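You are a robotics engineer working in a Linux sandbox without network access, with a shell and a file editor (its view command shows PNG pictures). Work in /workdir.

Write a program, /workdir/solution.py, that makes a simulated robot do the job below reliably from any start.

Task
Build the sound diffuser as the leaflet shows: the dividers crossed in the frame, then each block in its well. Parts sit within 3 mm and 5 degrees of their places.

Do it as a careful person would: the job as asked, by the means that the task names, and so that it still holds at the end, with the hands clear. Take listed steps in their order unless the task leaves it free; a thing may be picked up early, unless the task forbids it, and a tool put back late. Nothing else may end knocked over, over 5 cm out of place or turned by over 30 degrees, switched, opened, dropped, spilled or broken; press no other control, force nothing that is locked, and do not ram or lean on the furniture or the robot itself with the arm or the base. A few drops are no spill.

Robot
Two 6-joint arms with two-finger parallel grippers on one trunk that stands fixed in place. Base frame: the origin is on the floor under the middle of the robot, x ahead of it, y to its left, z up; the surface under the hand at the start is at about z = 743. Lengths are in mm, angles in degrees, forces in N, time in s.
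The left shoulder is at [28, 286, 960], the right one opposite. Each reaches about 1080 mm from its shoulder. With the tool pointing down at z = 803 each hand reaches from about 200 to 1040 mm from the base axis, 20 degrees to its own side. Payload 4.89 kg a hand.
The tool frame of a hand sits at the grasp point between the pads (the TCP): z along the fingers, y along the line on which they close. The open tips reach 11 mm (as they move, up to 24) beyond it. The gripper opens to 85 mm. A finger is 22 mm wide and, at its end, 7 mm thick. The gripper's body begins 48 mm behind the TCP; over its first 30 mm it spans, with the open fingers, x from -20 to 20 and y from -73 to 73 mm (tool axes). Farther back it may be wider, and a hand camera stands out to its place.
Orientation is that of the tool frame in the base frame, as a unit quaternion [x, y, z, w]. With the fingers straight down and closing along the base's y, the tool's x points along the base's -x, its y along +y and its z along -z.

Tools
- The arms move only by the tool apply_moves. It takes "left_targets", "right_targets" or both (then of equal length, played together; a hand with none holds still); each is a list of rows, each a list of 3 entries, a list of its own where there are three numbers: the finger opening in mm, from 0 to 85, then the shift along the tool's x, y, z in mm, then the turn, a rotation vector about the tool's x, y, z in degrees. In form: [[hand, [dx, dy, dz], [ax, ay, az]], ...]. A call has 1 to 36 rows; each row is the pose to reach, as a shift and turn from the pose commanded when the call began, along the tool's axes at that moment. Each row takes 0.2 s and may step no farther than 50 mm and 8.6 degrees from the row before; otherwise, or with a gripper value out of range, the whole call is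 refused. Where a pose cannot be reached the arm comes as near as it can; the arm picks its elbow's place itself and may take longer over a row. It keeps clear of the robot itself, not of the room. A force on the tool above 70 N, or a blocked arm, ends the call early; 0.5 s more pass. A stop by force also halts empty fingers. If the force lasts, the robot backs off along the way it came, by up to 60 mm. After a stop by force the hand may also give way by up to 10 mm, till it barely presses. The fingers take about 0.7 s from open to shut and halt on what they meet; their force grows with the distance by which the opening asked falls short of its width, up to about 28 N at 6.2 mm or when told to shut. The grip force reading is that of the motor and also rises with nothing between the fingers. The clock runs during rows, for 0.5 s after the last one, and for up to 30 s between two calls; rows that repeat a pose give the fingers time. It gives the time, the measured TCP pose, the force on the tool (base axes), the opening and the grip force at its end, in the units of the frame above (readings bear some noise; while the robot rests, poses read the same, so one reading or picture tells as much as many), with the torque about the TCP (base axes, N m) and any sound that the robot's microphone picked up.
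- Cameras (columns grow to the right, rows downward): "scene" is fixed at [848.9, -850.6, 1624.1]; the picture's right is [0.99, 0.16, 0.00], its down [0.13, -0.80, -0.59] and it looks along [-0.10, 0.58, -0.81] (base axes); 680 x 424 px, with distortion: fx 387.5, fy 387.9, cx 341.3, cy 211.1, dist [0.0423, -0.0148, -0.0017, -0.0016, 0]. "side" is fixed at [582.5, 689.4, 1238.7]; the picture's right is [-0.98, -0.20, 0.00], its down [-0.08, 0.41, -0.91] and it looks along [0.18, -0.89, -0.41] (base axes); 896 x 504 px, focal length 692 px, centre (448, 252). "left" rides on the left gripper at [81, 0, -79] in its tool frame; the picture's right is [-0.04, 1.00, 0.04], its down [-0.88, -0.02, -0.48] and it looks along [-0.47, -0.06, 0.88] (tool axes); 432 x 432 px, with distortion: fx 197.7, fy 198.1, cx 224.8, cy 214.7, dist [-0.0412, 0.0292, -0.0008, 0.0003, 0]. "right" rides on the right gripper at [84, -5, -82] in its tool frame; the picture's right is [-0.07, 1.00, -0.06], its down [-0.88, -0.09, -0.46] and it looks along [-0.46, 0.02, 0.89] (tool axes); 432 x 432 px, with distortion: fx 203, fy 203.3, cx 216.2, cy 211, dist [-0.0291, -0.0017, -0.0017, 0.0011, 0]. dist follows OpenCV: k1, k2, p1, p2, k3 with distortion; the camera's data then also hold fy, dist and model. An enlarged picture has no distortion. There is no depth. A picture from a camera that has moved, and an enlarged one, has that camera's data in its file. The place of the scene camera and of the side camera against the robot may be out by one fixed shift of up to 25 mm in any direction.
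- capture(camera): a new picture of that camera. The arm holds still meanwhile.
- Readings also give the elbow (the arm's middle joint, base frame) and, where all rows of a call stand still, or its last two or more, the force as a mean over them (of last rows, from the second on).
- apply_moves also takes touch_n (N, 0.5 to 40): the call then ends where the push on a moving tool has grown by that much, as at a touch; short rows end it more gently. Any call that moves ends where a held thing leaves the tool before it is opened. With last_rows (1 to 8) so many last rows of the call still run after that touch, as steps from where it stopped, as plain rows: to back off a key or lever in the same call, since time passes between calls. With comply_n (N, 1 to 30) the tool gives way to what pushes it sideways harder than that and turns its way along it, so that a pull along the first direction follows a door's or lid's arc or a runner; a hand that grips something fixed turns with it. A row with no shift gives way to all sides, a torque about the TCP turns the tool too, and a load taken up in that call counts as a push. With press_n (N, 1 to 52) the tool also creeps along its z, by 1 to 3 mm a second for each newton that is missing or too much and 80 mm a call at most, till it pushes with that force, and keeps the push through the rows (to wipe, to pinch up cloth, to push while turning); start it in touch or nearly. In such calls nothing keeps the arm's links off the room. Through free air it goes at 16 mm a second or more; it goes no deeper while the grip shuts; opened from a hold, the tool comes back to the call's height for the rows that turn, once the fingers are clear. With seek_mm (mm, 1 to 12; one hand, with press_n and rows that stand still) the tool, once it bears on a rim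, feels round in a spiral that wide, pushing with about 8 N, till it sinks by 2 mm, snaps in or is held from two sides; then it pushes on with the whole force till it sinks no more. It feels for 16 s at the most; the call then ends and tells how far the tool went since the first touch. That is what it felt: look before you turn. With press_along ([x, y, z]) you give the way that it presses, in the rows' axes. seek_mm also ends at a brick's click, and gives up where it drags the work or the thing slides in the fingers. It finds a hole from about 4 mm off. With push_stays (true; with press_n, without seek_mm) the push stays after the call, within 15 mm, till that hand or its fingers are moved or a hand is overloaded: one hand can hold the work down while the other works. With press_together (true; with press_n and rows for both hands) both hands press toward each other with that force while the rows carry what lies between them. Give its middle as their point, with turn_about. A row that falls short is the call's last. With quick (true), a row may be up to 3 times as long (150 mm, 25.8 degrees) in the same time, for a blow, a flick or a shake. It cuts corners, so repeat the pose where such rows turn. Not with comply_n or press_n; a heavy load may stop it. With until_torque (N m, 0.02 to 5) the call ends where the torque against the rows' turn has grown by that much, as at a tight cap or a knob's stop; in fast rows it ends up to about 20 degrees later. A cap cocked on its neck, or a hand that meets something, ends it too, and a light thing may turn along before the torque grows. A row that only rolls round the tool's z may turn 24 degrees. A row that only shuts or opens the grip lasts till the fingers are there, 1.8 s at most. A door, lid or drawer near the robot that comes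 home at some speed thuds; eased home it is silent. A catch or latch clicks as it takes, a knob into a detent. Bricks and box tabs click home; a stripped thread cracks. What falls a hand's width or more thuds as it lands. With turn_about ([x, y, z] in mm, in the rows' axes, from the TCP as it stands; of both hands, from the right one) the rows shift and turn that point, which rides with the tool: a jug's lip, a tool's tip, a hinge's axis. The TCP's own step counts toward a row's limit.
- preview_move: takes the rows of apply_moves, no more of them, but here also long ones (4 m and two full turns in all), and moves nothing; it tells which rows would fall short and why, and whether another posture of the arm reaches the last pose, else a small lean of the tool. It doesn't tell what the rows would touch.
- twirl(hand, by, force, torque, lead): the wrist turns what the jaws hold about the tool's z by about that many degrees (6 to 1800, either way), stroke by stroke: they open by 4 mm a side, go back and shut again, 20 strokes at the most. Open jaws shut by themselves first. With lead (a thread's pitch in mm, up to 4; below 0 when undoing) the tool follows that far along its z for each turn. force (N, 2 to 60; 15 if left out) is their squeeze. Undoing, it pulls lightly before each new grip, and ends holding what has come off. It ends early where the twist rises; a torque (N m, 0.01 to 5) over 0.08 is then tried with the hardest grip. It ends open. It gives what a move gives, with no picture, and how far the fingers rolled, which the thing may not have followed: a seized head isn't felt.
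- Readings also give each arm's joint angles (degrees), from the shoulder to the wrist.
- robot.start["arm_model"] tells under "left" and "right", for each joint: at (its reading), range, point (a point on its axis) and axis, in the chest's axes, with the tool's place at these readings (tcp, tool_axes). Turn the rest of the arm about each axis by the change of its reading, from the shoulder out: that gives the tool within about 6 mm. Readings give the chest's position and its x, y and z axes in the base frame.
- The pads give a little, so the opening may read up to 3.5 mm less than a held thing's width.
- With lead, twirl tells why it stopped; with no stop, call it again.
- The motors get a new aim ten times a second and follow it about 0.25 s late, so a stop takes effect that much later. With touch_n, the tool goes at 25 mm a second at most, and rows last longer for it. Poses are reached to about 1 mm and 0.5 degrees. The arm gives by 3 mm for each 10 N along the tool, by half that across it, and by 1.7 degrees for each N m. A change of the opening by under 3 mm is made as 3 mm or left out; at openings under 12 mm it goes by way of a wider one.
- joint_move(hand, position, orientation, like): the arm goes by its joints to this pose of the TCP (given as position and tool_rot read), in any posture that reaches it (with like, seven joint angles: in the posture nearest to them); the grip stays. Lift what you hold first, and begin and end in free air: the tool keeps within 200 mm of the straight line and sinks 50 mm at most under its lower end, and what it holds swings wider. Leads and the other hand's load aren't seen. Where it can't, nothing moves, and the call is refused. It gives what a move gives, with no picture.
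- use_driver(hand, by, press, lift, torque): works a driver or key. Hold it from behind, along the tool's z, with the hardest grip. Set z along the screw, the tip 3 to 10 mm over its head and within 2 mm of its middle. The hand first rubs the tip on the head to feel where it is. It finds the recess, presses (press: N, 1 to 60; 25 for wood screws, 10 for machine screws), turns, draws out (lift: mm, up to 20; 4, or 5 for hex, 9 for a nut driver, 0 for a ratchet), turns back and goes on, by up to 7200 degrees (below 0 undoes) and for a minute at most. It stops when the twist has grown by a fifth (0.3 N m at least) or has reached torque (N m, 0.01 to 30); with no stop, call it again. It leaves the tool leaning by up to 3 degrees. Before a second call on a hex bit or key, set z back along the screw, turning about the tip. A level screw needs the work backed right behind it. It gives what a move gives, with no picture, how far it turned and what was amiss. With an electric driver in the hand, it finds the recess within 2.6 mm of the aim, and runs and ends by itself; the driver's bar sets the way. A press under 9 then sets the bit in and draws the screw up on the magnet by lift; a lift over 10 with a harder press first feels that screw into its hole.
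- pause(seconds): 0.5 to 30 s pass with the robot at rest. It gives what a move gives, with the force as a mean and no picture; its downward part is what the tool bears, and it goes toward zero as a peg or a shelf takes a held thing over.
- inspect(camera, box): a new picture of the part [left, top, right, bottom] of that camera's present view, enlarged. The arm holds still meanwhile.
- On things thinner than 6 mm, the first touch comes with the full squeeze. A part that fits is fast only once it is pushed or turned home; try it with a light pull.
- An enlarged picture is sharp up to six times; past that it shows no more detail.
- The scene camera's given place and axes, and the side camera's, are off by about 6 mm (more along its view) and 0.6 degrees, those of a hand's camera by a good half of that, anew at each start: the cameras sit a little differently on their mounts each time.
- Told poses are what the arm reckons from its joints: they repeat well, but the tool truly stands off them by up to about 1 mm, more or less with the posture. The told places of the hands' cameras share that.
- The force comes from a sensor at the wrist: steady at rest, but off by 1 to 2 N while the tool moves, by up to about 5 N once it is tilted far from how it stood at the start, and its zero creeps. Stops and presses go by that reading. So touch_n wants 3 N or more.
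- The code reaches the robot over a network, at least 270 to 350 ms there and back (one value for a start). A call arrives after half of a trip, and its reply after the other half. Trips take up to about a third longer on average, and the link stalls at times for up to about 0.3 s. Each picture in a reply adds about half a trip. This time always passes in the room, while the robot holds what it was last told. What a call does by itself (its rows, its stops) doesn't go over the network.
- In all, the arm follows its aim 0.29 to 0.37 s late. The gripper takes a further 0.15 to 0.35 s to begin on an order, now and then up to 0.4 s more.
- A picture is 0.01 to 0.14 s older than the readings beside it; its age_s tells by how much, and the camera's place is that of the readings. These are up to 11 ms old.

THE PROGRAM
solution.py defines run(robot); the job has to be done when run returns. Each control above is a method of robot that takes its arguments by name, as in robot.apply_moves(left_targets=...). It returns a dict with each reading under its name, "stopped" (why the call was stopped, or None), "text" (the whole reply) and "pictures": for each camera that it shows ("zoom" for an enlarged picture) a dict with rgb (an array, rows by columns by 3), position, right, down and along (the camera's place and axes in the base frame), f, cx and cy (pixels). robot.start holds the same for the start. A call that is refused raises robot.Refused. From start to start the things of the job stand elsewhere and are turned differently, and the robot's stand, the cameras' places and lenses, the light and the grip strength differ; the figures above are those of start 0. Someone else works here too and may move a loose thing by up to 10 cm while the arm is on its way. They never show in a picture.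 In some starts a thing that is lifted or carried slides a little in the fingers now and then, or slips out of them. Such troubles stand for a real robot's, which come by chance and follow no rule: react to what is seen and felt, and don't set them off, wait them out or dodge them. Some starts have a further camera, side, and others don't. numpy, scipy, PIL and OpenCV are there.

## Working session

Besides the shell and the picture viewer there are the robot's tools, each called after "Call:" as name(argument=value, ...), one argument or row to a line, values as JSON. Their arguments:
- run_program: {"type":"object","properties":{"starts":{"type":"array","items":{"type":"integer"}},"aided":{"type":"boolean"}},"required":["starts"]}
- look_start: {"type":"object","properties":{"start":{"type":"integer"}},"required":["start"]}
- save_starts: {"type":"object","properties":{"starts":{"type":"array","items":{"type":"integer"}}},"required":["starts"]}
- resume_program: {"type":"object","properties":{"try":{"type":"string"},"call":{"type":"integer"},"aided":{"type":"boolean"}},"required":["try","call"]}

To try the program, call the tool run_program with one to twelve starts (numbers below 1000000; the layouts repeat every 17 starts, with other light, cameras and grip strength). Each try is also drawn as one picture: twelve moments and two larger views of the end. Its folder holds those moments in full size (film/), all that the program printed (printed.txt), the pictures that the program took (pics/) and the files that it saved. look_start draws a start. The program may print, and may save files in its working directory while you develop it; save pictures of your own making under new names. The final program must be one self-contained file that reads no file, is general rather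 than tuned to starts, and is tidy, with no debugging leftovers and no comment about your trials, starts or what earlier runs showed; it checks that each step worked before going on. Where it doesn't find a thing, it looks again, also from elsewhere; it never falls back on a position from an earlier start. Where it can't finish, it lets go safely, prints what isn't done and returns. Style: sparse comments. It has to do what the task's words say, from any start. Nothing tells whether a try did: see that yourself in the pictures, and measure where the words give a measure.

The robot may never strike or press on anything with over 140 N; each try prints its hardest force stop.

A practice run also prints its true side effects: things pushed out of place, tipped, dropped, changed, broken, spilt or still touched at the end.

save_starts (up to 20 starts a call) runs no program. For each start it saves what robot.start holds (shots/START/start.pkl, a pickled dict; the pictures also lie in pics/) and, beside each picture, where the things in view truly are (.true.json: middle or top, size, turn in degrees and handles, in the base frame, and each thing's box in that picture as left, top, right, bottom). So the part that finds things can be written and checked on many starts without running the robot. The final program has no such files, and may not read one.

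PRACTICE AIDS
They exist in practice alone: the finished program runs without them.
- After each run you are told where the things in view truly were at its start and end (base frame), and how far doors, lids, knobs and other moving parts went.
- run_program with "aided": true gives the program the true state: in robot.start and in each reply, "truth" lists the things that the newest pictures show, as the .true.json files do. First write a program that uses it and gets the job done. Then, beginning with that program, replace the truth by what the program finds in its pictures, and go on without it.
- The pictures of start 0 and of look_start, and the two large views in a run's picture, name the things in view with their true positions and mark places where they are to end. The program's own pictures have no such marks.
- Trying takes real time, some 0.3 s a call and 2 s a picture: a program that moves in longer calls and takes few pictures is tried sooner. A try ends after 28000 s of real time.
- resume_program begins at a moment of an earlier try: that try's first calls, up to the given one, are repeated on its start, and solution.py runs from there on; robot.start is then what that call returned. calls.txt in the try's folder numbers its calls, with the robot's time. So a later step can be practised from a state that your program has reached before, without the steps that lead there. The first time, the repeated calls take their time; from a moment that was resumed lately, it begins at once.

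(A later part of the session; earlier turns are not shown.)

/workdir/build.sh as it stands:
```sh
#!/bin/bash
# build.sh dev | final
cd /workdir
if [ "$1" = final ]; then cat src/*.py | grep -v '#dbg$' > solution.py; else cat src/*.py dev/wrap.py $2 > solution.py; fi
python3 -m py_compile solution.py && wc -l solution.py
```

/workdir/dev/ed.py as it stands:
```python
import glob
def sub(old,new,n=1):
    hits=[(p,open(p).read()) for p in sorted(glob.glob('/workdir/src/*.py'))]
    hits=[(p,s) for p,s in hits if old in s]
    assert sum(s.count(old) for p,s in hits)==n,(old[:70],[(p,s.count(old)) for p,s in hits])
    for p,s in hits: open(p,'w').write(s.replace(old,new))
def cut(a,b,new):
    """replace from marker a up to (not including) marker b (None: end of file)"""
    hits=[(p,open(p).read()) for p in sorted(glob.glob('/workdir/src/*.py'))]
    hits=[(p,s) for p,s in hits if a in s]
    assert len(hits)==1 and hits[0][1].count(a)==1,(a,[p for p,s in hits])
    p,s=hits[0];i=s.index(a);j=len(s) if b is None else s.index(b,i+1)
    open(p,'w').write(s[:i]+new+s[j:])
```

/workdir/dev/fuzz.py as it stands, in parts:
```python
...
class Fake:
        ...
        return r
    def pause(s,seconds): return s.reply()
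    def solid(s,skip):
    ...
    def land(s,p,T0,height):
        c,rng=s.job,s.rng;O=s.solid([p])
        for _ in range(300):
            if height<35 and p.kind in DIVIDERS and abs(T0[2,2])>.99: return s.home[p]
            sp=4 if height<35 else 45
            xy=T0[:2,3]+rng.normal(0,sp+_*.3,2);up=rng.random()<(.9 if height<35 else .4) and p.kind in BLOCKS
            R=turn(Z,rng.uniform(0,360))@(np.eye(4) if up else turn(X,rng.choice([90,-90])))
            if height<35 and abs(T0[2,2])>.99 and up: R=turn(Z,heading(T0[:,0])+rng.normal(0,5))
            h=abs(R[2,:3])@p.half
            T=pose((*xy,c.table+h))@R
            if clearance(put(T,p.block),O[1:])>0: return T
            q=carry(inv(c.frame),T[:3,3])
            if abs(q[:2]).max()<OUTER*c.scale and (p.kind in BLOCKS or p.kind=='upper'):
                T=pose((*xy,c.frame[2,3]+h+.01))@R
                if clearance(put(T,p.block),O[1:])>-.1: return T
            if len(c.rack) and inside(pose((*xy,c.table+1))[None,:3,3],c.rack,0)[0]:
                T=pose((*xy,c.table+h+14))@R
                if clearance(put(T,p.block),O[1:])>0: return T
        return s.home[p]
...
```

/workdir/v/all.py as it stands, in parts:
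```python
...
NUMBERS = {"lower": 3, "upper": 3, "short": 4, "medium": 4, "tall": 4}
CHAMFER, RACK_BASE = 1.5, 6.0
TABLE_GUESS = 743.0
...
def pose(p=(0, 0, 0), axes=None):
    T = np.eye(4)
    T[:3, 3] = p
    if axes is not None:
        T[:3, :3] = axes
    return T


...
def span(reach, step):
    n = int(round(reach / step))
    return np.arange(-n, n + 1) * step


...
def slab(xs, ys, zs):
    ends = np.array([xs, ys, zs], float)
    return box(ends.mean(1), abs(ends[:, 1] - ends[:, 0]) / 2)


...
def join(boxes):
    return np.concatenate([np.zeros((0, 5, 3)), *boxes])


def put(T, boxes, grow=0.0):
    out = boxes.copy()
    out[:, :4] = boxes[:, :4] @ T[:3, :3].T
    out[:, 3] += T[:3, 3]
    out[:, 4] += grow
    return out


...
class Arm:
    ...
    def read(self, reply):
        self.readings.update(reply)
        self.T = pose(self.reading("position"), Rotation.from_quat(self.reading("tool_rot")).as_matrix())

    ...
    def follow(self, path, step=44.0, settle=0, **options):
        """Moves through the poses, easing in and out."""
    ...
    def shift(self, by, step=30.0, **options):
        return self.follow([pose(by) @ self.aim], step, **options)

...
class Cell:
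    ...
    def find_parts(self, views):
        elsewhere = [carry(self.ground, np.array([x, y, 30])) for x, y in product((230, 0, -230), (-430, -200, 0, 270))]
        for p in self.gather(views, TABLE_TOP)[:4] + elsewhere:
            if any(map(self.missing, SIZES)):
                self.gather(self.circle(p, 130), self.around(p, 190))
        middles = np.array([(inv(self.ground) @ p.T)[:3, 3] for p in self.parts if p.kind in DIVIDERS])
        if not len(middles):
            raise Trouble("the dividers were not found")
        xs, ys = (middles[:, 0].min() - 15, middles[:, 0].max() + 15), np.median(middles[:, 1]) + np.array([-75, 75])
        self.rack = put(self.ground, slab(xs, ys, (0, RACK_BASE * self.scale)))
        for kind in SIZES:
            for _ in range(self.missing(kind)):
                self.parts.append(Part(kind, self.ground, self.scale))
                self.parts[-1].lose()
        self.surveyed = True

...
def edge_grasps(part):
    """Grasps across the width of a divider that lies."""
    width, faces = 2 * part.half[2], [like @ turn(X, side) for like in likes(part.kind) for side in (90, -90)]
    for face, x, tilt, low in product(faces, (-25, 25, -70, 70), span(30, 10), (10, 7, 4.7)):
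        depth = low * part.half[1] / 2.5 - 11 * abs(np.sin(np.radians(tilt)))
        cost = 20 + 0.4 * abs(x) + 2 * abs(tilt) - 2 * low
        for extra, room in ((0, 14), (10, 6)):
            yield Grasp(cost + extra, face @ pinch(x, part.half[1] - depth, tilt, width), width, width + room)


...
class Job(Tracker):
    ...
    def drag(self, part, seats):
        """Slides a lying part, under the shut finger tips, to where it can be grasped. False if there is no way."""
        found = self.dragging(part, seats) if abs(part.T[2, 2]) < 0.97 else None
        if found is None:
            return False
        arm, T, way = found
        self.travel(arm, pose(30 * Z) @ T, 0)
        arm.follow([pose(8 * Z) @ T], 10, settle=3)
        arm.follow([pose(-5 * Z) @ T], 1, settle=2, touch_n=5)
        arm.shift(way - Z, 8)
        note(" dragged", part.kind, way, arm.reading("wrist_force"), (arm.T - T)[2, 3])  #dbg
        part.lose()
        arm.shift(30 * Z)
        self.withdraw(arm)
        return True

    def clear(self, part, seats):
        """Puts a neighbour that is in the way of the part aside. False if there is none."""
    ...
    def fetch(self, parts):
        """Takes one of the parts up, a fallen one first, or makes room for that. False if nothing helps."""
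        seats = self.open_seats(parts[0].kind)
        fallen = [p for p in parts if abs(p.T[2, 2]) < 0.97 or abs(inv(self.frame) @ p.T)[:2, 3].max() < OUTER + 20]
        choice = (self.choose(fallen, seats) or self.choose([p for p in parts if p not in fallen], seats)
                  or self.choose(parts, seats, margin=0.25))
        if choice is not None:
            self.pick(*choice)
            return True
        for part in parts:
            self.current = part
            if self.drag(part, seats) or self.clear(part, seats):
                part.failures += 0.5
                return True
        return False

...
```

View /workdir/v/a.png

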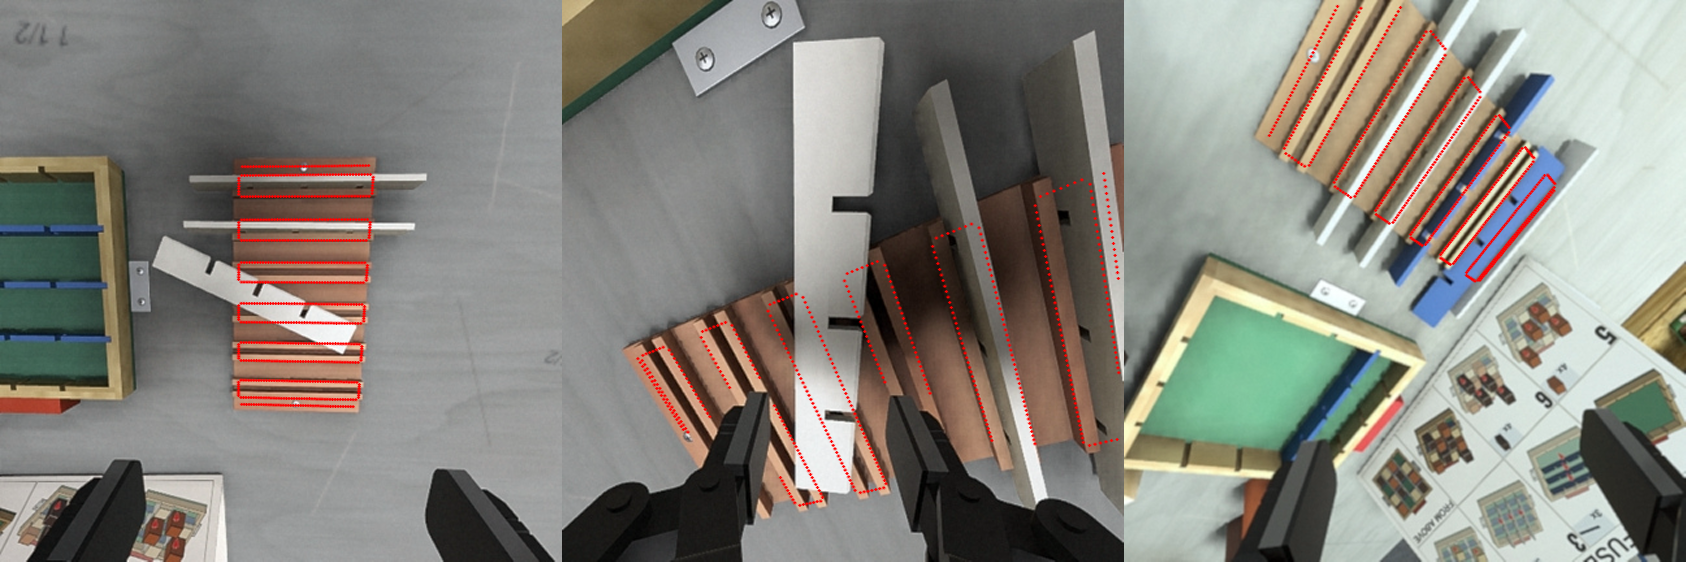

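```bash
cd /workdir && cat > /tmp/e.py <<'E'
exec(open('dev/ed.py').read())
sub("CHAMFER, RACK_BASE = 1.5, 6.0","CHAMFER, RACK_BASE, RACK_RIBS, RACK_WIDTH = 1.5, 6.0, 15.0, 132.0")
sub("""        xs, ys = (middles[:, 0].min() - 15, middles[:, 0].max() + 15), np.median(middles[:, 1]) + np.array([-75, 75])
        self.rack = put(self.ground, slab(xs, ys, (0, RACK_BASE * self.scale)))
""","""        ys = np.median(middles[:, 1]) + np.array([-0.5, 0.5]) * RACK_WIDTH * self.scale
        layers = (slab((middles[:, 0].min() - rim, middles[:, 0].max() + rim), ys, (0, height * self.scale))
                  for rim, height in ((27, RACK_BASE), (10, RACK_RIBS)))
        self.rack = put(self.ground, join(layers))
""")
sub("product(faces, (-25, 25, -70, 70), span(30, 10)","product(faces, (-25, 25, -70, 70, -86, 86), span(30, 10)")
sub("""        arm.shift(way - Z, 8)
""","""        arm.follow([pose(u * way - 2.5 * Z) @ arm.aim for u in (0, 1)], 6)
""")
sub("self.drag(part, seats) or self.clear(part, seats)","self.clear(part, seats) or self.drag(part, seats)")
E
python3 /tmp/e.py; sed -n 80,170p dev/fuzz.py
```

```text
            if moved>0 and touch_n is None and (i%2==0):
                o=c.other(arm);B=arm.boxes(T,s.gap[n]);O=join([s.solid([]),o.bulk(s.cmd[o.name])])
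                d=clearance(B,O,1)
                if d<-4: s.hits.append('HIT %.0f %s/%s'%(d,traceback.extract_stack()[-4].name,traceback.extract_stack()[-5].name));note(s.hits[-1],n,T[:3,3])
        return s.reply()
class V:
    fingers=join([])
def look(self,points=None,margin=0): return V()
Arm.look=look
def near(p,T,d): return norm(corners(put(T,p.block)).mean(0)-R.true[p][:3,3])<d
def settle(p,T,views,others,reach=6): return (same(p,T),.9) if near(p,T,8) else (T,.1)
def same(p,T): return min((R.true[p]@L for L in likes(p.kind)),key=lambda U:norm(untwist(inv(U)@T)))
def fit_held(p,tool,hold,views,others): return same(p,tool@hold),.9
def fit_edges(shape,T,*a): return T,.9
class J2(Job):
    def survey(s): pass
    def see_frame(s,arm,points=None): return [],np.eye(4)
    def audit(s,views):
        gone=[p for p in s.parts if p.loose and not near(p,p.T,8)]
        for p in gone: p.lose()
        return not gone
    def locate(s,p,views,q): return (R.true[p],.85) if norm((R.true[p][:3,3]-q)[:2])<200 else (None,0)
    def review(s,arm,parts): pass
    def dragging(s,p,seats):
        r=super().dragging(p,seats)
        if r: R.true[p]=pose(r[2])@R.true[p]
        return r
    def pick(s,p,arm,g):
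        R.grasp=g;rng=R.rng
        if p.kind in BLOCKS and R.moves<2 and rng.random()<PMOVE and abs(R.true[p][2,2])>.99 and R.true[p][2,3]<s.table+60:
            for _ in range(50):
                T=pose(rng.uniform(50,100)*turn(Z,rng.uniform(0,360))[:3,0])@R.true[p]@turn(Z,rng.normal(0,15))
                if clearance(put(T,p.block),R.solid([p])[1:])>8 and min(norm((T[:3,3]-a.base)[:2]) for a in s.arms)<1065: R.true[p]=T;R.moves+=1;note('MOVED',p.kind,T[:3,3]);break
        return super().pick(p,arm,g)
FATES,MAXDROP,PMOVE=[.6,.2,.05,.15],4,.1
def trial(seed):
    global R
    S=states();name,start,J=S[seed%len(S)];NOTES.clear();all_grasps.cache_clear()
    R=Fake(start,np.random.default_rng(seed));c=R.job=J2(R);R.home={};R.moves=0;R.fate='no';R.grasp=None
    for k in('frame','scale','leaflet','rack','plan','surveyed'): setattr(c,k,J[k])
    for a,d in zip(c.arms,J['arms']):
        a.mount,a.mount_error=d['mount'],d['mount_error'];R.cmd[a.name]=a.aim=c.post(a);R.gap[a.name]=85
    for a in c.arms: a.read(R.reply())
    for k,T,seat,h in J['parts']:
        p=Part(k,T,c.scale);c.parts.append(p);R.true[p]=T
    t0=time.time()
    try:
        c.build()
    except Exception: note(traceback.format_exc());R.hits.append('CRASH')
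    c.finish()
    n=sum(p.seat is not None for p in c.parts)
    from collections import Counter
    tr=Counter(l[8:].replace('the left ','').replace('the right ','')[:24] for l in NOTES if l.startswith('TROUBLE') and 'slipped' not in l and 'left the tool' not in l)
    _print(seed,name,'OK' if n==18 else 'FAIL %d'%n,'drops',R.drops,'aside',sum('set down' in l for l in NOTES),'drag',sum('dragged' in l for l in NOTES),'clear',sum('clearing' in l for l in NOTES),'ho',sum('taken' in l for l in NOTES),dict(tr) or '',dict(Counter(h.split()[0]+h.split()[-1] for h in R.hits)) or '',[l for l in NOTES if l.startswith('OUT')][:2] or '','%.0fs'%(time.time()-t0),flush=True)
    open('/workdir/v/fuzz/%d.txt'%seed,'w').write('\n'.join(NOTES))
    return c
if __name__=='__main__':
    os.makedirs('/workdir/v/fuzz',exist_ok=True)
    if 'calm' in sys.argv: FATES,PMOVE=[1,0,0,0],0
    for seed in eval(sys.argv[1]): trial(seed)
```

```bash
cd /workdir && python3 - <<'E'
s=open('dev/fuzz.py').read()
s=s.replace("""    for a,d in zip(c.arms,J['arms']):""","""    if len(c.rack)==1:
        B=c.rack[0];F=pose(B[3]-Z*B[4,2],B[:3].T);h=B[4,0]-15
        c.rack=put(F,join(slab((-h-r,h+r),np.array([-.5,.5])*RACK_WIDTH*c.scale,(0,z*c.scale)) for r,z in((27,RACK_BASE),(10,RACK_RIBS))))
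    for a,d in zip(c.arms,J['arms']):""")
s=s.replace("    def pause(s,seconds)","    def preview_move(s,**k): return dict(text='')\n    def pause(s,seconds)")
s=s.replace("T=pose((*xy,c.table+h+14))@R","T=pose((*xy,c.table+h+15*c.scale+.05))@R")
open('dev/fuzz.py','w').write(s)
E
export OMP_NUM_THREADS=1; (python3 dev/fuzz.py "range(0,22,2)" calm > /tmp/f1.txt 2>&1 &  python3 dev/fuzz.py "range(1,22,2)" calm > /tmp/f2.txt 2>&1; wait); cat /tmp/f1.txt /tmp/f2.txt | sort -n
```

```text
0 013_start102 OK drops 0 aside 0 drag 0 clear 0 ho 1    20s
1 013_start103 OK drops 0 aside 0 drag 0 clear 0 ho 0    18s
2 013_start105 OK drops 0 aside 0 drag 0 clear 0 ho 0    15s
3 013_start107 OK drops 0 aside 1 drag 0 clear 0 ho 0    21s
4 013_start108 OK drops 0 aside 1 drag 0 clear 0 ho 0    19s
5 013_start109 OK drops 0 aside 1 drag 0 clear 0 ho 0    17s
6 013_start111 OK drops 0 aside 1 drag 0 clear 0 ho 0    15s
7 013_start114 OK drops 0 aside 0 drag 0 clear 0 ho 0    20s
8 013_start115 OK drops 0 aside 0 drag 0 clear 0 ho 0    16s
9 013_start116 OK drops 0 aside 0 drag 0 clear 0 ho 0    18s
10 013_start117 OK drops 0 aside 0 drag 0 clear 0 ho 0    17s
11 013_start118 OK drops 0 aside 0 drag 0 clear 0 ho 0    22s
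12 014_start0 OK drops 0 aside 0 drag 0 clear 0 ho 2    21s
13 014_start1 OK drops 0 aside 0 drag 0 clear 0 ho 1    21s
14 014_start10 OK drops 0 aside 0 drag 0 clear 0 ho 0    22s
15 014_start11 OK drops 0 aside 0 drag 0 clear 0 ho 0    17s
16 014_start12 OK drops 0 aside 1 drag 0 clear 0 ho 0    20s
17 014_start14 OK drops 0 aside 0 drag 0 clear 0 ho 0    18s
18 014_start2 OK drops 0 aside 0 drag 0 clear 0 ho 1    19s
19 014_start4 OK drops 0 aside 0 drag 0 clear 0 ho 0    20s
20 014_start6 OK drops 0 aside 1 drag 0 clear 0 ho 0    18s
21 014_start8 OK drops 0 aside 0 drag 0 clear 0 ho 0    21s
```

```bash
cd /workdir && ./build.sh dev && (OMP_NUM_THREADS=1 nohup nice python3 dev/fuzz.py "range(100,140)" > /tmp/f1.txt 2>&1 &)
```

```text
2128 solution.py
```

Call:
run_program(
  starts=[121,123,127,129,130,125,119,120,122,124,126,128],
)

```text
start 121: the program ran to its end; ended at 445 s after 277 calls; force stops 0; side effects: none; picture: runs/017_start121/film.png
truly, at the start (base frame, mm): upper divider middle [801.0, 157.0, 760.0], turned -105.0 degrees; upper divider middle [920.0, 143.0, 760.0], turned 75.0 degrees; upper divider middle [843.0, 158.0, 760.0], turned 75.0 degrees; lower divider middle [881.0, 148.0, 760.0], turned -105.0 degrees; lower divider middle [958.0, 128.0, 760.0], turned -105.0 degrees; lower divider middle [996.0, 118.0, 760.0], turned -105.0 degrees; short block middle [567.0, -162.0, 764.0], turned -148.0 degrees; short block middle [605.0, -508.0, 764.0], turned 46.0 degrees; short block middle [668.0, -421.0, 764.0], turned -69.0 degrees; short block middle [1014.0, -480.0, 764.0], turned 62.0 degrees; medium block middle [563.0, -370.0, 777.0], turned -23.0 degrees; medium block middle [830.0, -454.0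, 777.0], turned -40.0 degrees; medium block middle [844.0, -608.0, 777.0], turned -180.0 degrees; medium block middle [693.0, -63.0, 777.0], turned -46.0 degrees; tall block middle [841.0, -277.0, 790.0], turned -7.0 degrees; tall block middle [546.0, -254.0, 790.0], turned -105.0 degrees
truly, at the end (base frame, mm): upper divider middle [801.0, 157.0, 760.0], turned -105.0 degrees; upper divider middle [920.0, 143.0, 760.0], turned 75.0 degrees; upper divider middle [843.0, 158.0, 760.0], turned 75.0 degrees; lower divider middle [778.0, -104.0, 763.0], turned -104.0 degrees; lower divider middle [827.0, -118.0, 763.0], turned -105.0 degrees; lower divider middle [583.0, 132.0, 754.0], turned -20.0 degrees; short block middle [567.0, -162.0, 764.0], turned -148.0 degrees; short block middle [605.0, -508.0, 764.0], turned 46.0 degrees; short block middle [668.0, -421.0, 764.0], turned -69.0 degrees; short block middle [1014.0, -480.0, 764.0], turned 62.0 degrees; medium block middle [563.0, -370.0, 777.0], turned -23.0 degrees; medium block middle [830.0, -454.0, 777.0], turned -40.0 degrees; medium block middle [844.0, -608.0, 777.0], turned -180.0 degrees; medium block middle [693.0, -63.0, 777.0], turned -46.0 degrees; tall block middle [841.0, -277.0, 790.0], turned -7.0 degrees; tall block middle [546.0, -254.0, 790.0], turned -105.0 degrees
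Not done: 1 lower divider(s) not in place.
Not done: 3 upper divider(s) not in place.
Not done: 4 short block(s) not in place.
Not done: 4 medium block(s) not in place.
Not done: 4 tall block(s) not in place.
cpu 36 seated 2

start 123: the program ran to its end; ended at 1079 s after 737 calls; force stops 0; side effects: none; picture: runs/017_start123/film.png
truly, at the start (base frame, mm): upper divider middle [752.0, 256.0, 766.0], turned -97.0 degrees; upper divider middle [787.0, 252.0, 766.0], turned -97.0 degrees; upper divider middle [893.0, 239.0, 766.0], turned -97.0 degrees; lower divider middle [858.0, 243.0, 766.0], turned -97.0 degrees; lower divider middle [823.0, 248.0, 766.0], turned -97.0 degrees; lower divider middle [942.0, 229.0, 766.0], turned -98.0 degrees; short block middle [695.0, -349.0, 770.0], turned 74.0 degrees; short block middle [528.0, -350.0, 770.0], turned -19.0 degrees; short block middle [826.0, -239.0, 770.0], turned -142.0 degrees; short block middle [842.0, -394.0, 770.0], turned 17.0 degrees; medium block middle [509.0, -264.0, 782.0], turned 49.0 degrees; medium block middle [567.0, -222.0, 782.0], turned -8.0 degrees; medium block middle [959.0, -312.0, 782.0], turned -35.0 degrees; medium block middle [656.0, -215.0, 782.0], turned 11.0 degrees; tall block middle [916.0, -481.0, 793.0], turned -82.0 degrees; tall block middle [744.0, -278.0, 793.0], turned 172.0 degrees
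truly, at the end (base frame, mm): upper divider middle [808.0, 23.0, 769.0], turned 173.0 degrees; upper divider middle [802.0, -22.0, 769.0], turned -7.0 degrees; upper divider middle [796.0, -67.0, 769.0], turned 173.0 degrees; lower divider middle [802.0, -22.0, 769.0], turned -97.0 degrees; lower divider middle [756.0, -16.0, 769.0], turned -97.0 degrees; lower divider middle [847.0, -28.0, 769.0], turned 83.0 degrees; short block middle [873.0, -8.0, 778.0], turned 173.0 degrees; short block middle [788.0, 48.0, 778.0], turned -7.0 degrees; short block middle [815.0, -93.0, 778.0], turned 173.0 degrees; short block middle [731.0, -36.0, 778.0], turned -7.0 degrees; medium block middle [737.0, 9.0, 790.0], turned 173.0 degrees; medium block middle [833.0, 43.0, 790.0], turned -7.0 degrees; medium block middle [776.0, -42.0, 790.0], turned -7.0 degrees; medium block middle [861.0, -99.0, 790.0], turned -7.0 degrees; tall block middle [782.0, 4.0, 802.0], turned -97.0 degrees; tall block middle [878.0, 37.0, 802.0], turned -97.0 degrees
cpu 72 seated 18

start 127: the program ran to its end; ended at 1128 s after 793 calls; force stops 0; side effects: none; picture: runs/017_start127/film.png
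truly, at the start (base frame, mm): upper divider middle [928.0, 356.0, 765.0], turned -96.0 degrees; upper divider middle [820.0, 367.0, 765.0], turned -96.0 degrees; upper divider middle [953.0, 349.0, 765.0], turned -96.0 degrees; lower divider middle [906.0, 365.0, 765.0], turned -94.0 degrees; lower divider middle [760.0, 370.0, 765.0], turned -99.0 degrees; lower divider middle [856.0, 363.0, 765.0], turned -96.0 degrees; short block middle [702.0, 15.0, 769.0], turned -114.0 degrees; short block middle [885.0, -119.0, 769.0], turned 167.0 degrees; short block middle [891.0, -254.0, 769.0], turned 142.0 degrees; short block middle [725.0, -113.0, 769.0], turned -96.0 degrees; medium block middle [738.0, -367.0, 781.0], turned 178.0 degrees; medium block middle [693.0, 153.0, 781.0], turned -45.0 degrees; medium block middle [804.0, -166.0, 781.0], turned 79.0 degrees; medium block middle [786.0, -272.0, 781.0], turned 94.0 degrees; tall block middle [548.0, -367.0, 793.0], turned -54.0 degrees; tall block middle [994.0, 86.0, 793.0], turned 32.0 degrees
truly, at the end (base frame, mm): upper divider middle [838.0, 47.0, 768.0], turned 174.0 degrees; upper divider middle [843.0, 93.0, 768.0], turned 174.0 degrees; upper divider middle [847.0, 139.0, 768.0], turned 174.0 degrees; lower divider middle [796.0, 98.0, 768.0], turned -96.0 degrees; lower divider middle [843.0, 93.0, 768.0], turned -96.0 degrees; lower divider middle [890.0, 89.0, 768.0], turned -96.0 degrees; short block middle [915.0, 110.0, 778.0], turned -96.0 degrees; short block middle [771.0, 76.0, 778.0], turned 174.0 degrees; short block middle [827.0, 166.0, 778.0], turned 174.0 degrees; short block middle [859.0, 21.0, 778.0], turned -96.0 degrees; medium block middle [817.0, 72.0, 790.0],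 turned 175.0 degrees; medium block middle [873.0, 161.0, 790.0], turned -6.0 degrees; medium block middle [775.0, 124.0, 790.0], turned 174.0 degrees; medium block middle [906.0, 16.0, 790.0], turned 84.0 degrees; tall block middle [766.0, 30.0, 802.0], turned -6.0 degrees; tall block middle [822.0, 119.0, 802.0], turned 84.0 degrees
cpu 73 seated 18

start 129: the program ran to its end; ended at 149 s after 99 calls; force stops 0; side effects: none; picture: runs/017_start129/film.png
truly, at the start (base frame, mm): upper divider middle [728.0, 281.0, 760.0], turned -90.0 degrees; upper divider middle [902.0, 280.0, 760.0], turned 91.0 degrees; upper divider middle [927.0, 280.0, 760.0], turned 90.0 degrees; lower divider middle [847.0, 280.0, 760.0], turned -90.0 degrees; lower divider middle [755.0, 267.0, 760.0], turned 90.0 degrees; lower divider middle [807.0, 267.0, 760.0], turned 89.0 degrees; short block middle [615.0, -52.0, 765.0], turned 55.0 degrees; short block middle [941.0, -456.0, 765.0], turned -160.0 degrees; short block middle [854.0, -363.0, 765.0], turned -91.0 degrees; short block middle [632.0, -366.0, 765.0], turned -67.0 degrees; medium block middle [947.0, -342.0, 778.0], turned -8.0 degrees; medium block middle [646.0, -239.0, 778.0], turned 95.0 degrees; medium block middle [943.0, -241.0, 778.0], turned -111.0 degrees; medium block middle [859.0, -171.0, 778.0], turned 21.0 degrees; tall block middle [795.0, -321.0, 791.0], turned 176.0 degrees; tall block middle [793.0, -164.0, 791.0], turned 110.0 degrees
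truly, at the end (base frame, mm): upper divider middle [728.0, 281.0, 760.0], turned -90.0 degrees; upper divider middle [902.0, 280.0, 760.0], turned 91.0 degrees; upper divider middle [927.0, 280.0, 760.0], turned 90.0 degrees; lower divider middle [847.0, 280.0, 760.0], turned -90.0 degrees; lower divider middle [755.0, 267.0, 760.0], turned 90.0 degrees; lower divider middle [807.0, 267.0, 760.0], turned 89.0 degrees; short block middle [615.0, -52.0, 765.0], turned 55.0 degrees; short block middle [941.0, -456.0, 765.0], turned -160.0 degrees; short block middle [854.0, -363.0, 765.0], turned -91.0 degrees; short block middle [632.0, -366.0, 765.0], turned -67.0 degrees; medium block middle [947.0, -342.0, 778.0], turned -8.0 degrees; medium block middle [646.0, -239.0, 778.0], turned 95.0 degrees; medium block middle [943.0, -241.0, 778.0], turned -111.0 degrees; medium block middle [859.0, -171.0, 778.0], turned 21.0 degrees; tall block middle [795.0, -321.0, 791.0], turned 176.0 degrees; tall block middle [793.0, -164.0, 791.0], turned 110.0 degrees
Stopped: the leaflet's plan could not be read.
Not done: 3 lower divider(s) not in place.
Not done: 3 upper divider(s) not in place.
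Not done: 4 short block(s) not in place.
Not done: 4 medium block(s) not in place.
Not done: 4 tall block(s) not in place.
cpu 14 seated 0

start 130: the program ran to its end; ended at 999 s after 691 calls; force stops 0; side effects: none; picture: runs/017_start130/film.png
truly, at the start (base frame, mm): upper divider middle [971.0, 47.0, 770.0], turned 76.0 degrees; upper divider middle [832.0, 82.0, 770.0], turned -104.0 degrees; upper divider middle [936.0, 56.0, 770.0], turned 76.0 degrees; lower divider middle [902.0, 65.0, 770.0], turned -104.0 degrees; lower divider middle [868.0, 77.0, 770.0], turned 76.0 degrees; lower divider middle [780.0, 94.0, 770.0], turned 75.0 degrees; short block middle [779.0, -348.0, 773.0], turned 78.0 degrees; short block middle [797.0, -526.0, 773.0], turned -166.0 degrees; short block middle [897.0, -533.0, 773.0], turned -70.0 degrees; short block middle [547.0, -176.0, 773.0], turned -147.0 degrees; medium block middle [881.0, -347.0, 785.0], turned -44.0 degrees; medium block middle [914.0, -443.0, 785.0], turned 142.0 degrees; medium block middle [687.0, -615.0, 785.0], turned 40.0 degrees; medium block middle [995.0, -560.0, 785.0], turned -122.0 degrees; tall block middle [463.0, -490.0, 797.0], turned -22.0 degrees; tall block middle [537.0, -336.0, 797.0], turned -129.0 degrees
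truly, at the end (base frame, mm): upper divider middle [826.0, -147.0, 772.0], turned -14.0 degrees; upper divider middle [814.0, -191.0, 772.0], turned 166.0 degrees; upper divider middle [803.0, -237.0, 772.0], turned -14.0 degrees; lower divider middle [769.0, -180.0, 772.0], turned -104.0 degrees; lower divider middle [814.0, -191.0, 772.0], turned 76.0 degrees; lower divider middle [859.0, -203.0, 772.0], turned 76.0 degrees; short block middle [887.0, -186.0, 782.0], turned 76.0 degrees; short block middle [809.0, -119.0, 782.0], turned 166.0 degrees; short block middle [741.0, -197.0, 782.0], turned -14.0 degrees; short block middle [819.0, -265.0, 782.0], turned 166.0 degrees; medium block middle [864.0, -276.0, 794.0], turned -14.0 degrees; medium block middle [853.0, -130.0, 794.0], turned 166.0 degrees; medium block middle [786.0, -209.0, 794.0], turned 76.0 degrees; medium block middle [752.0, -152.0, 794.0], turned -14.0 degrees; tall block middle [729.0, -242.0, 806.0], turned -14.0 degrees; tall block middle [830.0, -220.0, 806.0], turned -104.0 degrees
cpu 66 seated 18

start 125: the program ran to its end; ended at 1096 s after 763 calls; force stops 0; side effects: none; picture: runs/017_start125/film.png
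truly, at the start (base frame, mm): upper divider middle [673.0, 286.0, 768.0], turned -77.0 degrees; upper divider middle [712.0, 295.0, 768.0], turned -77.0 degrees; upper divider middle [751.0, 303.0, 768.0], turned -77.0 degrees; lower divider middle [791.0, 312.0, 768.0], turned -77.0 degrees; lower divider middle [815.0, 320.0, 768.0], turned -80.0 degrees; lower divider middle [869.0, 330.0, 768.0], turned -77.0 degrees; short block middle [659.0, 35.0, 772.0], turned 15.0 degrees; short block middle [969.0, -354.0, 772.0], turned -10.0 degrees; short block middle [851.0, -165.0, 772.0], turned 8.0 degrees; short block middle [778.0, -172.0, 772.0], turned 8.0 degrees; medium block middle [839.0, -273.0, 786.0], turned 145.0 degrees; medium block middle [569.0, -174.0, 786.0], turned 158.0 degrees; medium block middle [791.0, -329.0, 786.0], turned -77.0 degrees; medium block middle [925.0, -267.0, 786.0], turned -75.0 degrees; tall block middle [992.0, -12.0, 799.0], turned -171.0 degrees; tall block middle [655.0, -48.0, 799.0], turned 155.0 degrees
truly, at the end (base frame, mm): upper divider middle [814.0, 93.0, 771.0], turned -167.0 degrees; upper divider middle [836.0, -8.0, 771.0], turned -168.0 degrees; upper divider middle [824.0, 43.0, 771.0], turned 13.0 degrees; lower divider middle [825.0, 43.0, 771.0], turned -78.0 degrees; lower divider middle [774.0, 32.0, 771.0], turned -78.0 degrees; lower divider middle [875.0, 54.0, 771.0], turned -77.0 degrees; short block middle [895.0, 85.0, 782.0], turned 13.0 degrees; short block middle [783.0, 113.0, 782.0], turned 12.0 degrees; short block middle [867.0, -28.0, 782.0], turned 13.0 degrees; short block middle [754.0, 0.0, 782.0], turned 103.0 degrees; medium block middle [918.0, -17.0, 795.0], turned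 102.0 degrees; medium block middle [833.0, 124.0, 795.0], turned -168.0 degrees; medium block middle [805.0, 12.0, 795.0], turned -78.0 degrees; medium block middle [743.0, 51.0, 795.0], turned 13.0 degrees; tall block middle [765.0, -49.0, 808.0], turned -167.0 degrees; tall block middle [884.0, 136.0, 808.0], turned -167.0 degrees
cpu 68 seated 18

start 119: the program ran to its end; ended at 1236 s after 805 calls; force stops 0; side effects: none; picture: runs/017_start119/film.png
truly, at the start (base frame, mm): upper divider middle [841.0, 109.0, 765.0], turned -105.0 degrees; upper divider middle [997.0, 68.0, 765.0], turned 75.0 degrees; upper divider middle [958.0, 78.0, 765.0], turned -105.0 degrees; lower divider middle [919.0, 89.0, 765.0], turned -105.0 degrees; lower divider middle [880.0, 99.0, 765.0], turned 75.0 degrees; lower divider middle [1036.0, 58.0, 765.0], turned -105.0 degrees; short block middle [729.0, -502.0, 769.0], turned 31.0 degrees; short block middle [675.0, -154.0, 769.0], turned 152.0 degrees; short block middle [599.0, -218.0, 769.0], turned 130.0 degrees; short block middle [944.0, -588.0, 769.0], turned 171.0 degrees; medium block middle [639.0, -619.0, 783.0], turned 64.0 degrees; medium block middle [957.0, -349.0, 783.0], turned -20.0 degrees; medium block middle [710.0, -409.0, 783.0], turned -68.0 degrees; medium block middle [826.0, -641.0, 783.0], turned 176.0 degrees; tall block middle [569.0, -310.0, 796.0], turned -65.0 degrees; tall block middle [666.0, -467.0, 796.0], turned -115.0 degrees
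truly, at the end (base frame, mm): upper divider middle [864.0, -176.0, 768.0], turned 165.0 degrees; upper divider middle [878.0, -126.0, 768.0], turned 165.0 degrees; upper divider middle [851.0, -226.0, 768.0], turned 165.0 degrees; lower divider middle [864.0, -176.0, 768.0], turned -105.0 degrees; lower divider middle [915.0, -189.0, 768.0], turned 75.0 degrees; lower divider middle [814.0, -163.0, 768.0], turned -105.0 degrees; short block middle [859.0, -93.0, 779.0], turned 75.0 degrees; short block middle [870.0, -258.0, 779.0], turned 165.0 degrees; short block middle [782.0, -181.0, 779.0], turned 165.0 degrees; short block middle [947.0, -171.0, 779.0], turned 165.0 degrees; medium block middle [832.0, -195.0, 792.0], turned 75.0 degrees; medium block middle [910.0, -107.0, 792.0], turned -105.0 degrees; medium block middle [919.0, -271.0, 792.0], turned -105.0 degrees; medium block middle [795.0, -131.0, 792.0], turned 165.0 degrees; tall block middle [960.0, -120.0, 806.0], turned -15.0 degrees; tall block middle [883.0, -208.0, 806.0], turned -105.0 degrees
cpu 82 seated 18

start 120: the program ran to its end; ended at 1044 s after 736 calls; force stops 0; side effects: none; picture: runs/017_start120/film.png
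truly, at the start (base frame, mm): upper divider middle [736.0, 327.0, 756.0], turned -91.0 degrees; upper divider middle [786.0, 319.0, 756.0], turned -93.0 degrees; upper divider middle [824.0, 309.0, 756.0], turned -93.0 degrees; lower divider middle [862.0, 315.0, 756.0], turned -93.0 degrees; lower divider middle [900.0, 314.0, 756.0], turned -93.0 degrees; lower divider middle [921.0, 307.0, 756.0], turned -93.0 degrees; short block middle [853.0, -177.0, 760.0], turned -27.0 degrees; short block middle [873.0, -105.0, 760.0], turned 161.0 degrees; short block middle [807.0, -334.0, 760.0], turned -53.0 degrees; short block middle [668.0, -114.0, 760.0], turned -5.0 degrees; medium block middle [741.0, -423.0, 772.0], turned -28.0 degrees; medium block middle [932.0, -328.0, 772.0], turned 44.0 degrees; medium block middle [646.0, -360.0, 772.0], turned 36.0 degrees; medium block middle [749.0, -199.0, 772.0], turned 116.0 degrees; tall block middle [580.0, -97.0, 784.0], turned 43.0 degrees; tall block middle [1087.0, -343.0, 784.0], turned -26.0 degrees
truly, at the end (base frame, mm): upper divider middle [828.0, 96.0, 759.0], turned 177.0 degrees; upper divider middle [823.0, -2.0, 759.0], turned 177.0 degrees; upper divider middle [825.0, 47.0, 759.0], turned 177.0 degrees; lower divider middle [874.0, 45.0, 759.0], turned -93.0 degrees; lower divider middle [777.0, 49.0, 759.0], turned -93.0 degrees; lower divider middle [825.0, 47.0, 759.0], turned 87.0 degrees; short block middle [846.0, -27.0, 769.0], turned -3.0 degrees; short block middle [751.0, 26.0, 769.0], turned 177.0 degrees; short block middle [804.0, 120.0, 769.0], turned -3.0 degrees; short block middle [899.0, 68.0, 769.0], turned 87.0 degrees; medium block middle [800.0, 24.0, 781.0], turned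 -2.0 degrees; medium block middle [853.0, 119.0, 781.0], turned -2.0 degrees; medium block middle [754.0, 75.0, 781.0], turned 87.0 degrees; medium block middle [895.0, -30.0, 781.0], turned 87.0 degrees; tall block middle [748.0, -23.0, 793.0], turned -3.0 degrees; tall block middle [802.0, 72.0, 793.0], turned -3.0 degrees
cpu 76 seated 18

start 122: the program ran to its end; ended at 983 s after 683 calls; force stops 0; side effects: none; picture: runs/017_start122/film.png
truly, at the start (base frame, mm): upper divider middle [755.0, 51.0, 760.0], turned -104.0 degrees; upper divider middle [782.0, 55.0, 760.0], turned -104.0 degrees; upper divider middle [822.0, 44.0, 760.0], turned -104.0 degrees; lower divider middle [857.0, 17.0, 760.0], turned -104.0 degrees; lower divider middle [902.0, 31.0, 760.0], turned -104.0 degrees; lower divider middle [941.0, 14.0, 760.0], turned -104.0 degrees; short block middle [454.0, -347.0, 765.0], turned 28.0 degrees; short block middle [779.0, -453.0, 765.0], turned -1.0 degrees; short block middle [592.0, -385.0, 765.0], turned -146.0 degrees; short block middle [574.0, -506.0, 765.0], turned -79.0 degrees; medium block middle [876.0, -699.0, 778.0], turned 93.0 degrees; medium block middle [908.0, -408.0, 778.0], turned -135.0 degrees; medium block middle [767.0, -683.0, 778.0], turned 113.0 degrees; medium block middle [679.0, -401.0, 778.0], turned 162.0 degrees; tall block middle [945.0, -623.0, 792.0], turned 18.0 degrees; tall block middle [558.0, -176.0, 792.0], turned 144.0 degrees
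truly, at the end (base frame, mm): upper divider middle [770.0, -221.0, 764.0], turned 166.0 degrees; upper divider middle [756.0, -272.0, 764.0], turned 166.0 degrees; upper divider middle [782.0, -170.0, 764.0], turned 166.0 degrees; lower divider middle [821.0, -234.0, 764.0], turned -104.0 degrees; lower divider middle [770.0, -221.0, 764.0], turned -104.0 degrees; lower divider middle [718.0, -208.0, 764.0], turned -104.0 degrees; short block middle [763.0, -138.0, 774.0], turned 76.0 degrees; short block middle [853.0, -215.0, 774.0], turned -14.0 degrees; short block middle [775.0, -304.0, 774.0], turned -105.0 degrees; short block middle [686.0, -227.0, 774.0], turned -14.0 degrees; medium block middle [699.0, -176.0, 788.0], turned 166.0 degrees; medium block middle [815.0, -151.0, 788.0], turned -104.0 degrees; medium block middle [737.0, -240.0, 788.0], turned 166.0 degrees; medium block middle [826.0, -317.0, 788.0], turned 166.0 degrees; tall block middle [751.0, -189.0, 801.0], turned 76.0 degrees; tall block middle [866.0, -164.0, 801.0], turned 76.0 degrees
cpu 68 seated 18

start 124: the program ran to its end; ended at 973 s after 667 calls; force stops 0; side effects: none; picture: runs/017_start124/film.png
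truly, at the start (base frame, mm): upper divider middle [618.0, 451.0, 767.0], turned -80.0 degrees; upper divider middle [672.0, 471.0, 767.0], turned -78.0 degrees; upper divider middle [711.0, 473.0, 767.0], turned -78.0 degrees; lower divider middle [750.0, 476.0, 767.0], turned -78.0 degrees; lower divider middle [786.0, 490.0, 767.0], turned -78.0 degrees; lower divider middle [835.0, 499.0, 767.0], turned -78.0 degrees; short block middle [983.0, -161.0, 771.0], turned 80.0 degrees; short block middle [931.0, 66.0, 771.0], turned 140.0 degrees; short block middle [782.0, -234.0, 771.0], turned -105.0 degrees; short block middle [873.0, -36.0, 771.0], turned 64.0 degrees; medium block middle [757.0, 18.0, 784.0], turned -164.0 degrees; medium block middle [875.0, -246.0, 784.0], turned 86.0 degrees; medium block middle [886.0, -112.0, 784.0], turned -165.0 degrees; medium block middle [532.0, 22.0, 784.0], turned 172.0 degrees; tall block middle [1052.0, 38.0, 796.0], turned -31.0 degrees; tall block middle [540.0, 162.0, 796.0], turned 62.0 degrees
truly, at the end (base frame, mm): upper divider middle [792.0, 165.0, 770.0], turned -168.0 degrees; upper divider middle [771.0, 261.0, 770.0], turned -168.0 degrees; upper divider middle [782.0, 213.0, 770.0], turned -168.0 degrees; lower divider middle [830.0, 223.0, 770.0], turned -78.0 degrees; lower divider middle [781.0, 212.0, 770.0], turned -78.0 degrees; lower divider middle [733.0, 202.0, 770.0], turned -78.0 degrees; short block middle [742.0, 280.0, 780.0], turned 12.0 degrees; short block middle [822.0, 146.0, 780.0], turned -168.0 degrees; short block middle [715.0, 173.0, 780.0], turned -78.0 degrees; short block middle [849.0, 252.0, 780.0], turned 102.0 degrees; medium block middle [870.0, 156.0,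 793.0], turned -168.0 degrees; medium block middle [705.0, 221.0, 793.0], turned 102.0 degrees; medium block middle [763.0, 183.0, 793.0], turned -168.0 degrees; medium block middle [790.0, 290.0, 793.0], turned -78.0 degrees; tall block middle [1052.0, 38.0, 796.0], turned -31.0 degrees; tall block middle [811.0, 194.0, 806.0], turned 102.0 degrees
Not done: 1 tall block(s) not in place.
cpu 67 seated 17

start 126: the program ran to its end; ended at 951 s after 677 calls; force stops 0; side effects: none; picture: runs/017_start126/film.png
truly, at the start (base frame, mm): upper divider middle [661.0, 407.0, 752.0], turned -82.0 degrees; upper divider middle [698.0, 406.0, 752.0], turned -83.0 degrees; upper divider middle [734.0, 417.0, 752.0], turned -82.0 degrees; lower divider middle [771.0, 422.0, 752.0], turned -82.0 degrees; lower divider middle [808.0, 427.0, 752.0], turned -82.0 degrees; lower divider middle [844.0, 432.0, 752.0], turned -82.0 degrees; short block middle [830.0, -49.0, 755.0], turned 100.0 degrees; short block middle [1059.0, -133.0, 755.0], turned -98.0 degrees; short block middle [795.0, -305.0, 755.0], turned 164.0 degrees; short block middle [924.0, 6.0, 755.0], turned 135.0 degrees; medium block middle [684.0, -253.0, 768.0], turned 11.0 degrees; medium block middle [618.0, 29.0, 768.0], turned -152.0 degrees; medium block middle [764.0, -106.0, 768.0], turned -89.0 degrees; medium block middle [616.0, -75.0, 768.0], turned -116.0 degrees; tall block middle [926.0, 88.0, 780.0], turned -79.0 degrees; tall block middle [746.0, -33.0, 780.0], turned 128.0 degrees
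truly, at the end (base frame, mm): upper divider middle [777.0, 198.0, 754.0], turned -172.0 degrees; upper divider middle [789.0, 104.0, 754.0], turned -173.0 degrees; upper divider middle [784.0, 151.0, 754.0], turned -172.0 degrees; lower divider middle [736.0, 145.0, 754.0], turned -82.0 degrees; lower divider middle [783.0, 151.0, 754.0], turned -82.0 degrees; lower divider middle [831.0, 157.0, 754.0], turned -82.0 degrees; short block middle [716.0, 118.0, 764.0], turned 98.0 degrees; short block middle [851.0, 185.0, 764.0], turned -82.0 degrees; short block middle [816.0, 83.0, 764.0], turned -172.0 degrees; short block middle [751.0, 219.0, 764.0], turned 98.0 degrees; medium block middle [762.0, 125.0, 776.0], turned 8.0 degrees; medium block middle [797.0, 226.0, 776.0], turned -172.0 degrees; medium block middle [709.0, 165.0, 776.0], turned -83.0 degrees; medium block middle [864.0, 90.0, 776.0], turned -82.0 degrees; tall block middle [810.0, 131.0, 789.0], turned -82.0 degrees; tall block middle [844.0, 231.0, 789.0], turned -172.0 degrees
cpu 62 seated 18

start 128: the program ran to its end; ended at 985 s after 689 calls; force stops 0; side effects: none; picture: runs/017_start128/film.png
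truly, at the start (base frame, mm): upper divider middle [674.0, 36.0, 767.0], turned -86.0 degrees; upper divider middle [713.0, 39.0, 767.0], turned -86.0 degrees; upper divider middle [751.0, 42.0, 767.0], turned -86.0 degrees; lower divider middle [790.0, 44.0, 767.0], turned -86.0 degrees; lower divider middle [815.0, 29.0, 767.0], turned -86.0 degrees; lower divider middle [868.0, 50.0, 767.0], turned -86.0 degrees; short block middle [895.0, -707.0, 771.0], turned 13.0 degrees; short block middle [722.0, -745.0, 771.0], turned 28.0 degrees; short block middle [950.0, -355.0, 771.0], turned -103.0 degrees; short block middle [687.0, -561.0, 771.0], turned 96.0 degrees; medium block middle [663.0, -467.0, 784.0], turned 122.0 degrees; medium block middle [619.0, -147.0, 784.0], turned -38.0 degrees; medium block middle [890.0, -488.0, 784.0], turned -92.0 degrees; medium block middle [1039.0, -677.0, 784.0], turned 90.0 degrees; tall block middle [518.0, -361.0, 796.0], turned 134.0 degrees; tall block middle [853.0, -585.0, 796.0], turned -11.0 degrees
truly, at the end (base frame, mm): upper divider middle [781.0, -176.0, 770.0], turned -176.0 degrees; upper divider middle [788.0, -277.0, 770.0], turned -176.0 degrees; upper divider middle [785.0, -226.0, 770.0], turned -176.0 degrees; lower divider middle [784.0, -227.0, 770.0], turned -86.0 degrees; lower divider middle [835.0, -223.0, 770.0], turned -86.0 degrees; lower divider middle [734.0, -230.0, 770.0], turned -86.0 degrees; short block middle [712.0, -256.0, 780.0], turned 4.0 degrees; short block middle [754.0, -153.0, 780.0], turned 94.0 degrees; short block middle [857.0, -196.0, 780.0], turned -86.0 degrees; short block middle [815.0, -300.0, 780.0], turned 94.0 degrees; medium block middle [761.0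, -253.0, 793.0], turned -176.0 degrees; medium block middle [804.0, -149.0, 793.0], turned -86.0 degrees; medium block middle [865.0, -297.0, 793.0], turned -86.0 degrees; medium block middle [708.0, -206.0, 793.0], turned -176.0 degrees; tall block middle [715.0, -306.0, 806.0], turned -176.0 degrees; tall block middle [854.0, -146.0, 806.0], turned 4.0 degrees
cpu 59 seated 18
```

```bash
cd /workdir && tail -22 runs/017_start121/notes.txt | cut -c1-190; echo; tail -12 runs/017_start129/notes.txt | cut -c1-200; echo; tail -4 runs/017_start124/notes.txt | cut -c1-200;  grep -l -E "leant|out of reach|no free way|far off|would meet" runs/017*/notes.txt; grep -v " OK " /tmp/f1.txt | cut -c1-200; wc -l /tmp/f1.txt
```

```text
 369.1 c234 p75   !! {'every row is in reach': ''}
 373.3 c236 p75   !! {'every row is in reach': ''}
 376.9 c238 p76  hold1 0.93 [-0.04 -0.01  0.21 -0.   -0.17 -0.  ] gap 5.1
 376.9 c239 p76   !! {'every row is in reach': ''}
 382.0 c241 p77  taker sees 0.73 [-0.2  -0.05  0.04  0.13  0.1   0.13]
 388.9 c244 p77  taken None 0.0 [ 0.2 -0.1  0.3] [ 0.24  0.05 -0.84  0.04 -0.29  0.13]
 393.2 c246 p77 TROUBLE the other hand did not get hold of the divider
 395.9 c249 p78  hold1 0.97 [ 0.   -0.   -0.35 -0.    0.3   0.  ] gap 5.1
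 395.9 c250 p78   !! {'every row is in reach': ''}
 401.2 c252 p78   !! {'every row is in reach': ''}
 404.8 c254 p79  hold1 0.90 [ 0.03  0.01  0.19 -0.   -0.14 -0.  ] gap 5.1
 404.8 c255 p79   !! {'every row is in reach': ''}
 408.9 c257 p80  taker sees 0.66 [-0.01  0.29 -0.02  0.11 -0.01  0.26]
 416.1 c260 p80  taken None 0.0 [-0.1  0.1  0. ] [-0.02  0.37 -0.45 -0.24  0.07 -0.05]
 420.1 c262 p80 TROUBLE the other hand did not get hold of the divider
 422.8 c265 p81  hold1 0.90 [-0.01  0.    0.01 -0.   -0.   -0.  ] gap 5.1
 422.8 c266 p81   !! {'every row is in reach': ''}
 427.0 c268 p81   !! {'every row is in reach': ''}
 431.8 c270 p82  hold1 0.90 [-0.07 -0.05  0.   -0.03  0.01 -0.  ] gap 5.1
 435.6 c272 p82   !! {'stopped': "stopped in row 5 (left hand): the force on the tool changed by as much as was asked; the commanded pose now lies on the row's line, as far along as the tool
 435.6 c272 p82  set down [0.5 0.2 1.5] 6.38
 441.9 c276 p82   !! {'every row is in reach': ''}

 113.5 c78 p22   !! {'every row is in reach': ''}
 119.3 c80 p22   !! {'every row is in reach': ''}
 123.9 c83 p24 plan [ 75.  -78.5   0. ] 88.0 None
 123.9 c84 p24   !! {'every row is in reach': ''}
 128.5 c87 p26 plan [ 75.  -81.5   0. ] 89.5 None
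 128.5 c88 p26   !! {'every row is in reach': ''}
 134.5 c90 p26   !! {'every row is in reach': ''}
 139.1 c93 p28 plan [ 75.5 -80.5   0. ] 88.0 None
 139.1 c94 p28   !! {'every row is in reach': ''}
 143.3 c97 p30 plan [ 75. -80.   0.] 88.0 None
 143.3 c97 p30 TROUBLE the leaflet's plan could not be read
 143.3 c98 p30   !! {'every row is in reach': ''}

 963.6 c663 p285  frame right 0.93 [ 0.52  0.14 -0.33 -0.   -0.    0.01]
 963.6 c664 p286  frame left 0.99 [ 0.28 -0.36  0.3   0.   -0.01 -0.  ]
 963.6 c664 p286  placed tall 0.83 [ 0.25 -0.4   0.03  0.04  0.13 -0.01]
 967.4 c666 p286   !! {'every row is in reach': ''}
110 013_start102 FAIL 2 drops 2 aside 0 drag 0 clear 0 ho 1    9s
39 /tmp/f1.txt
```

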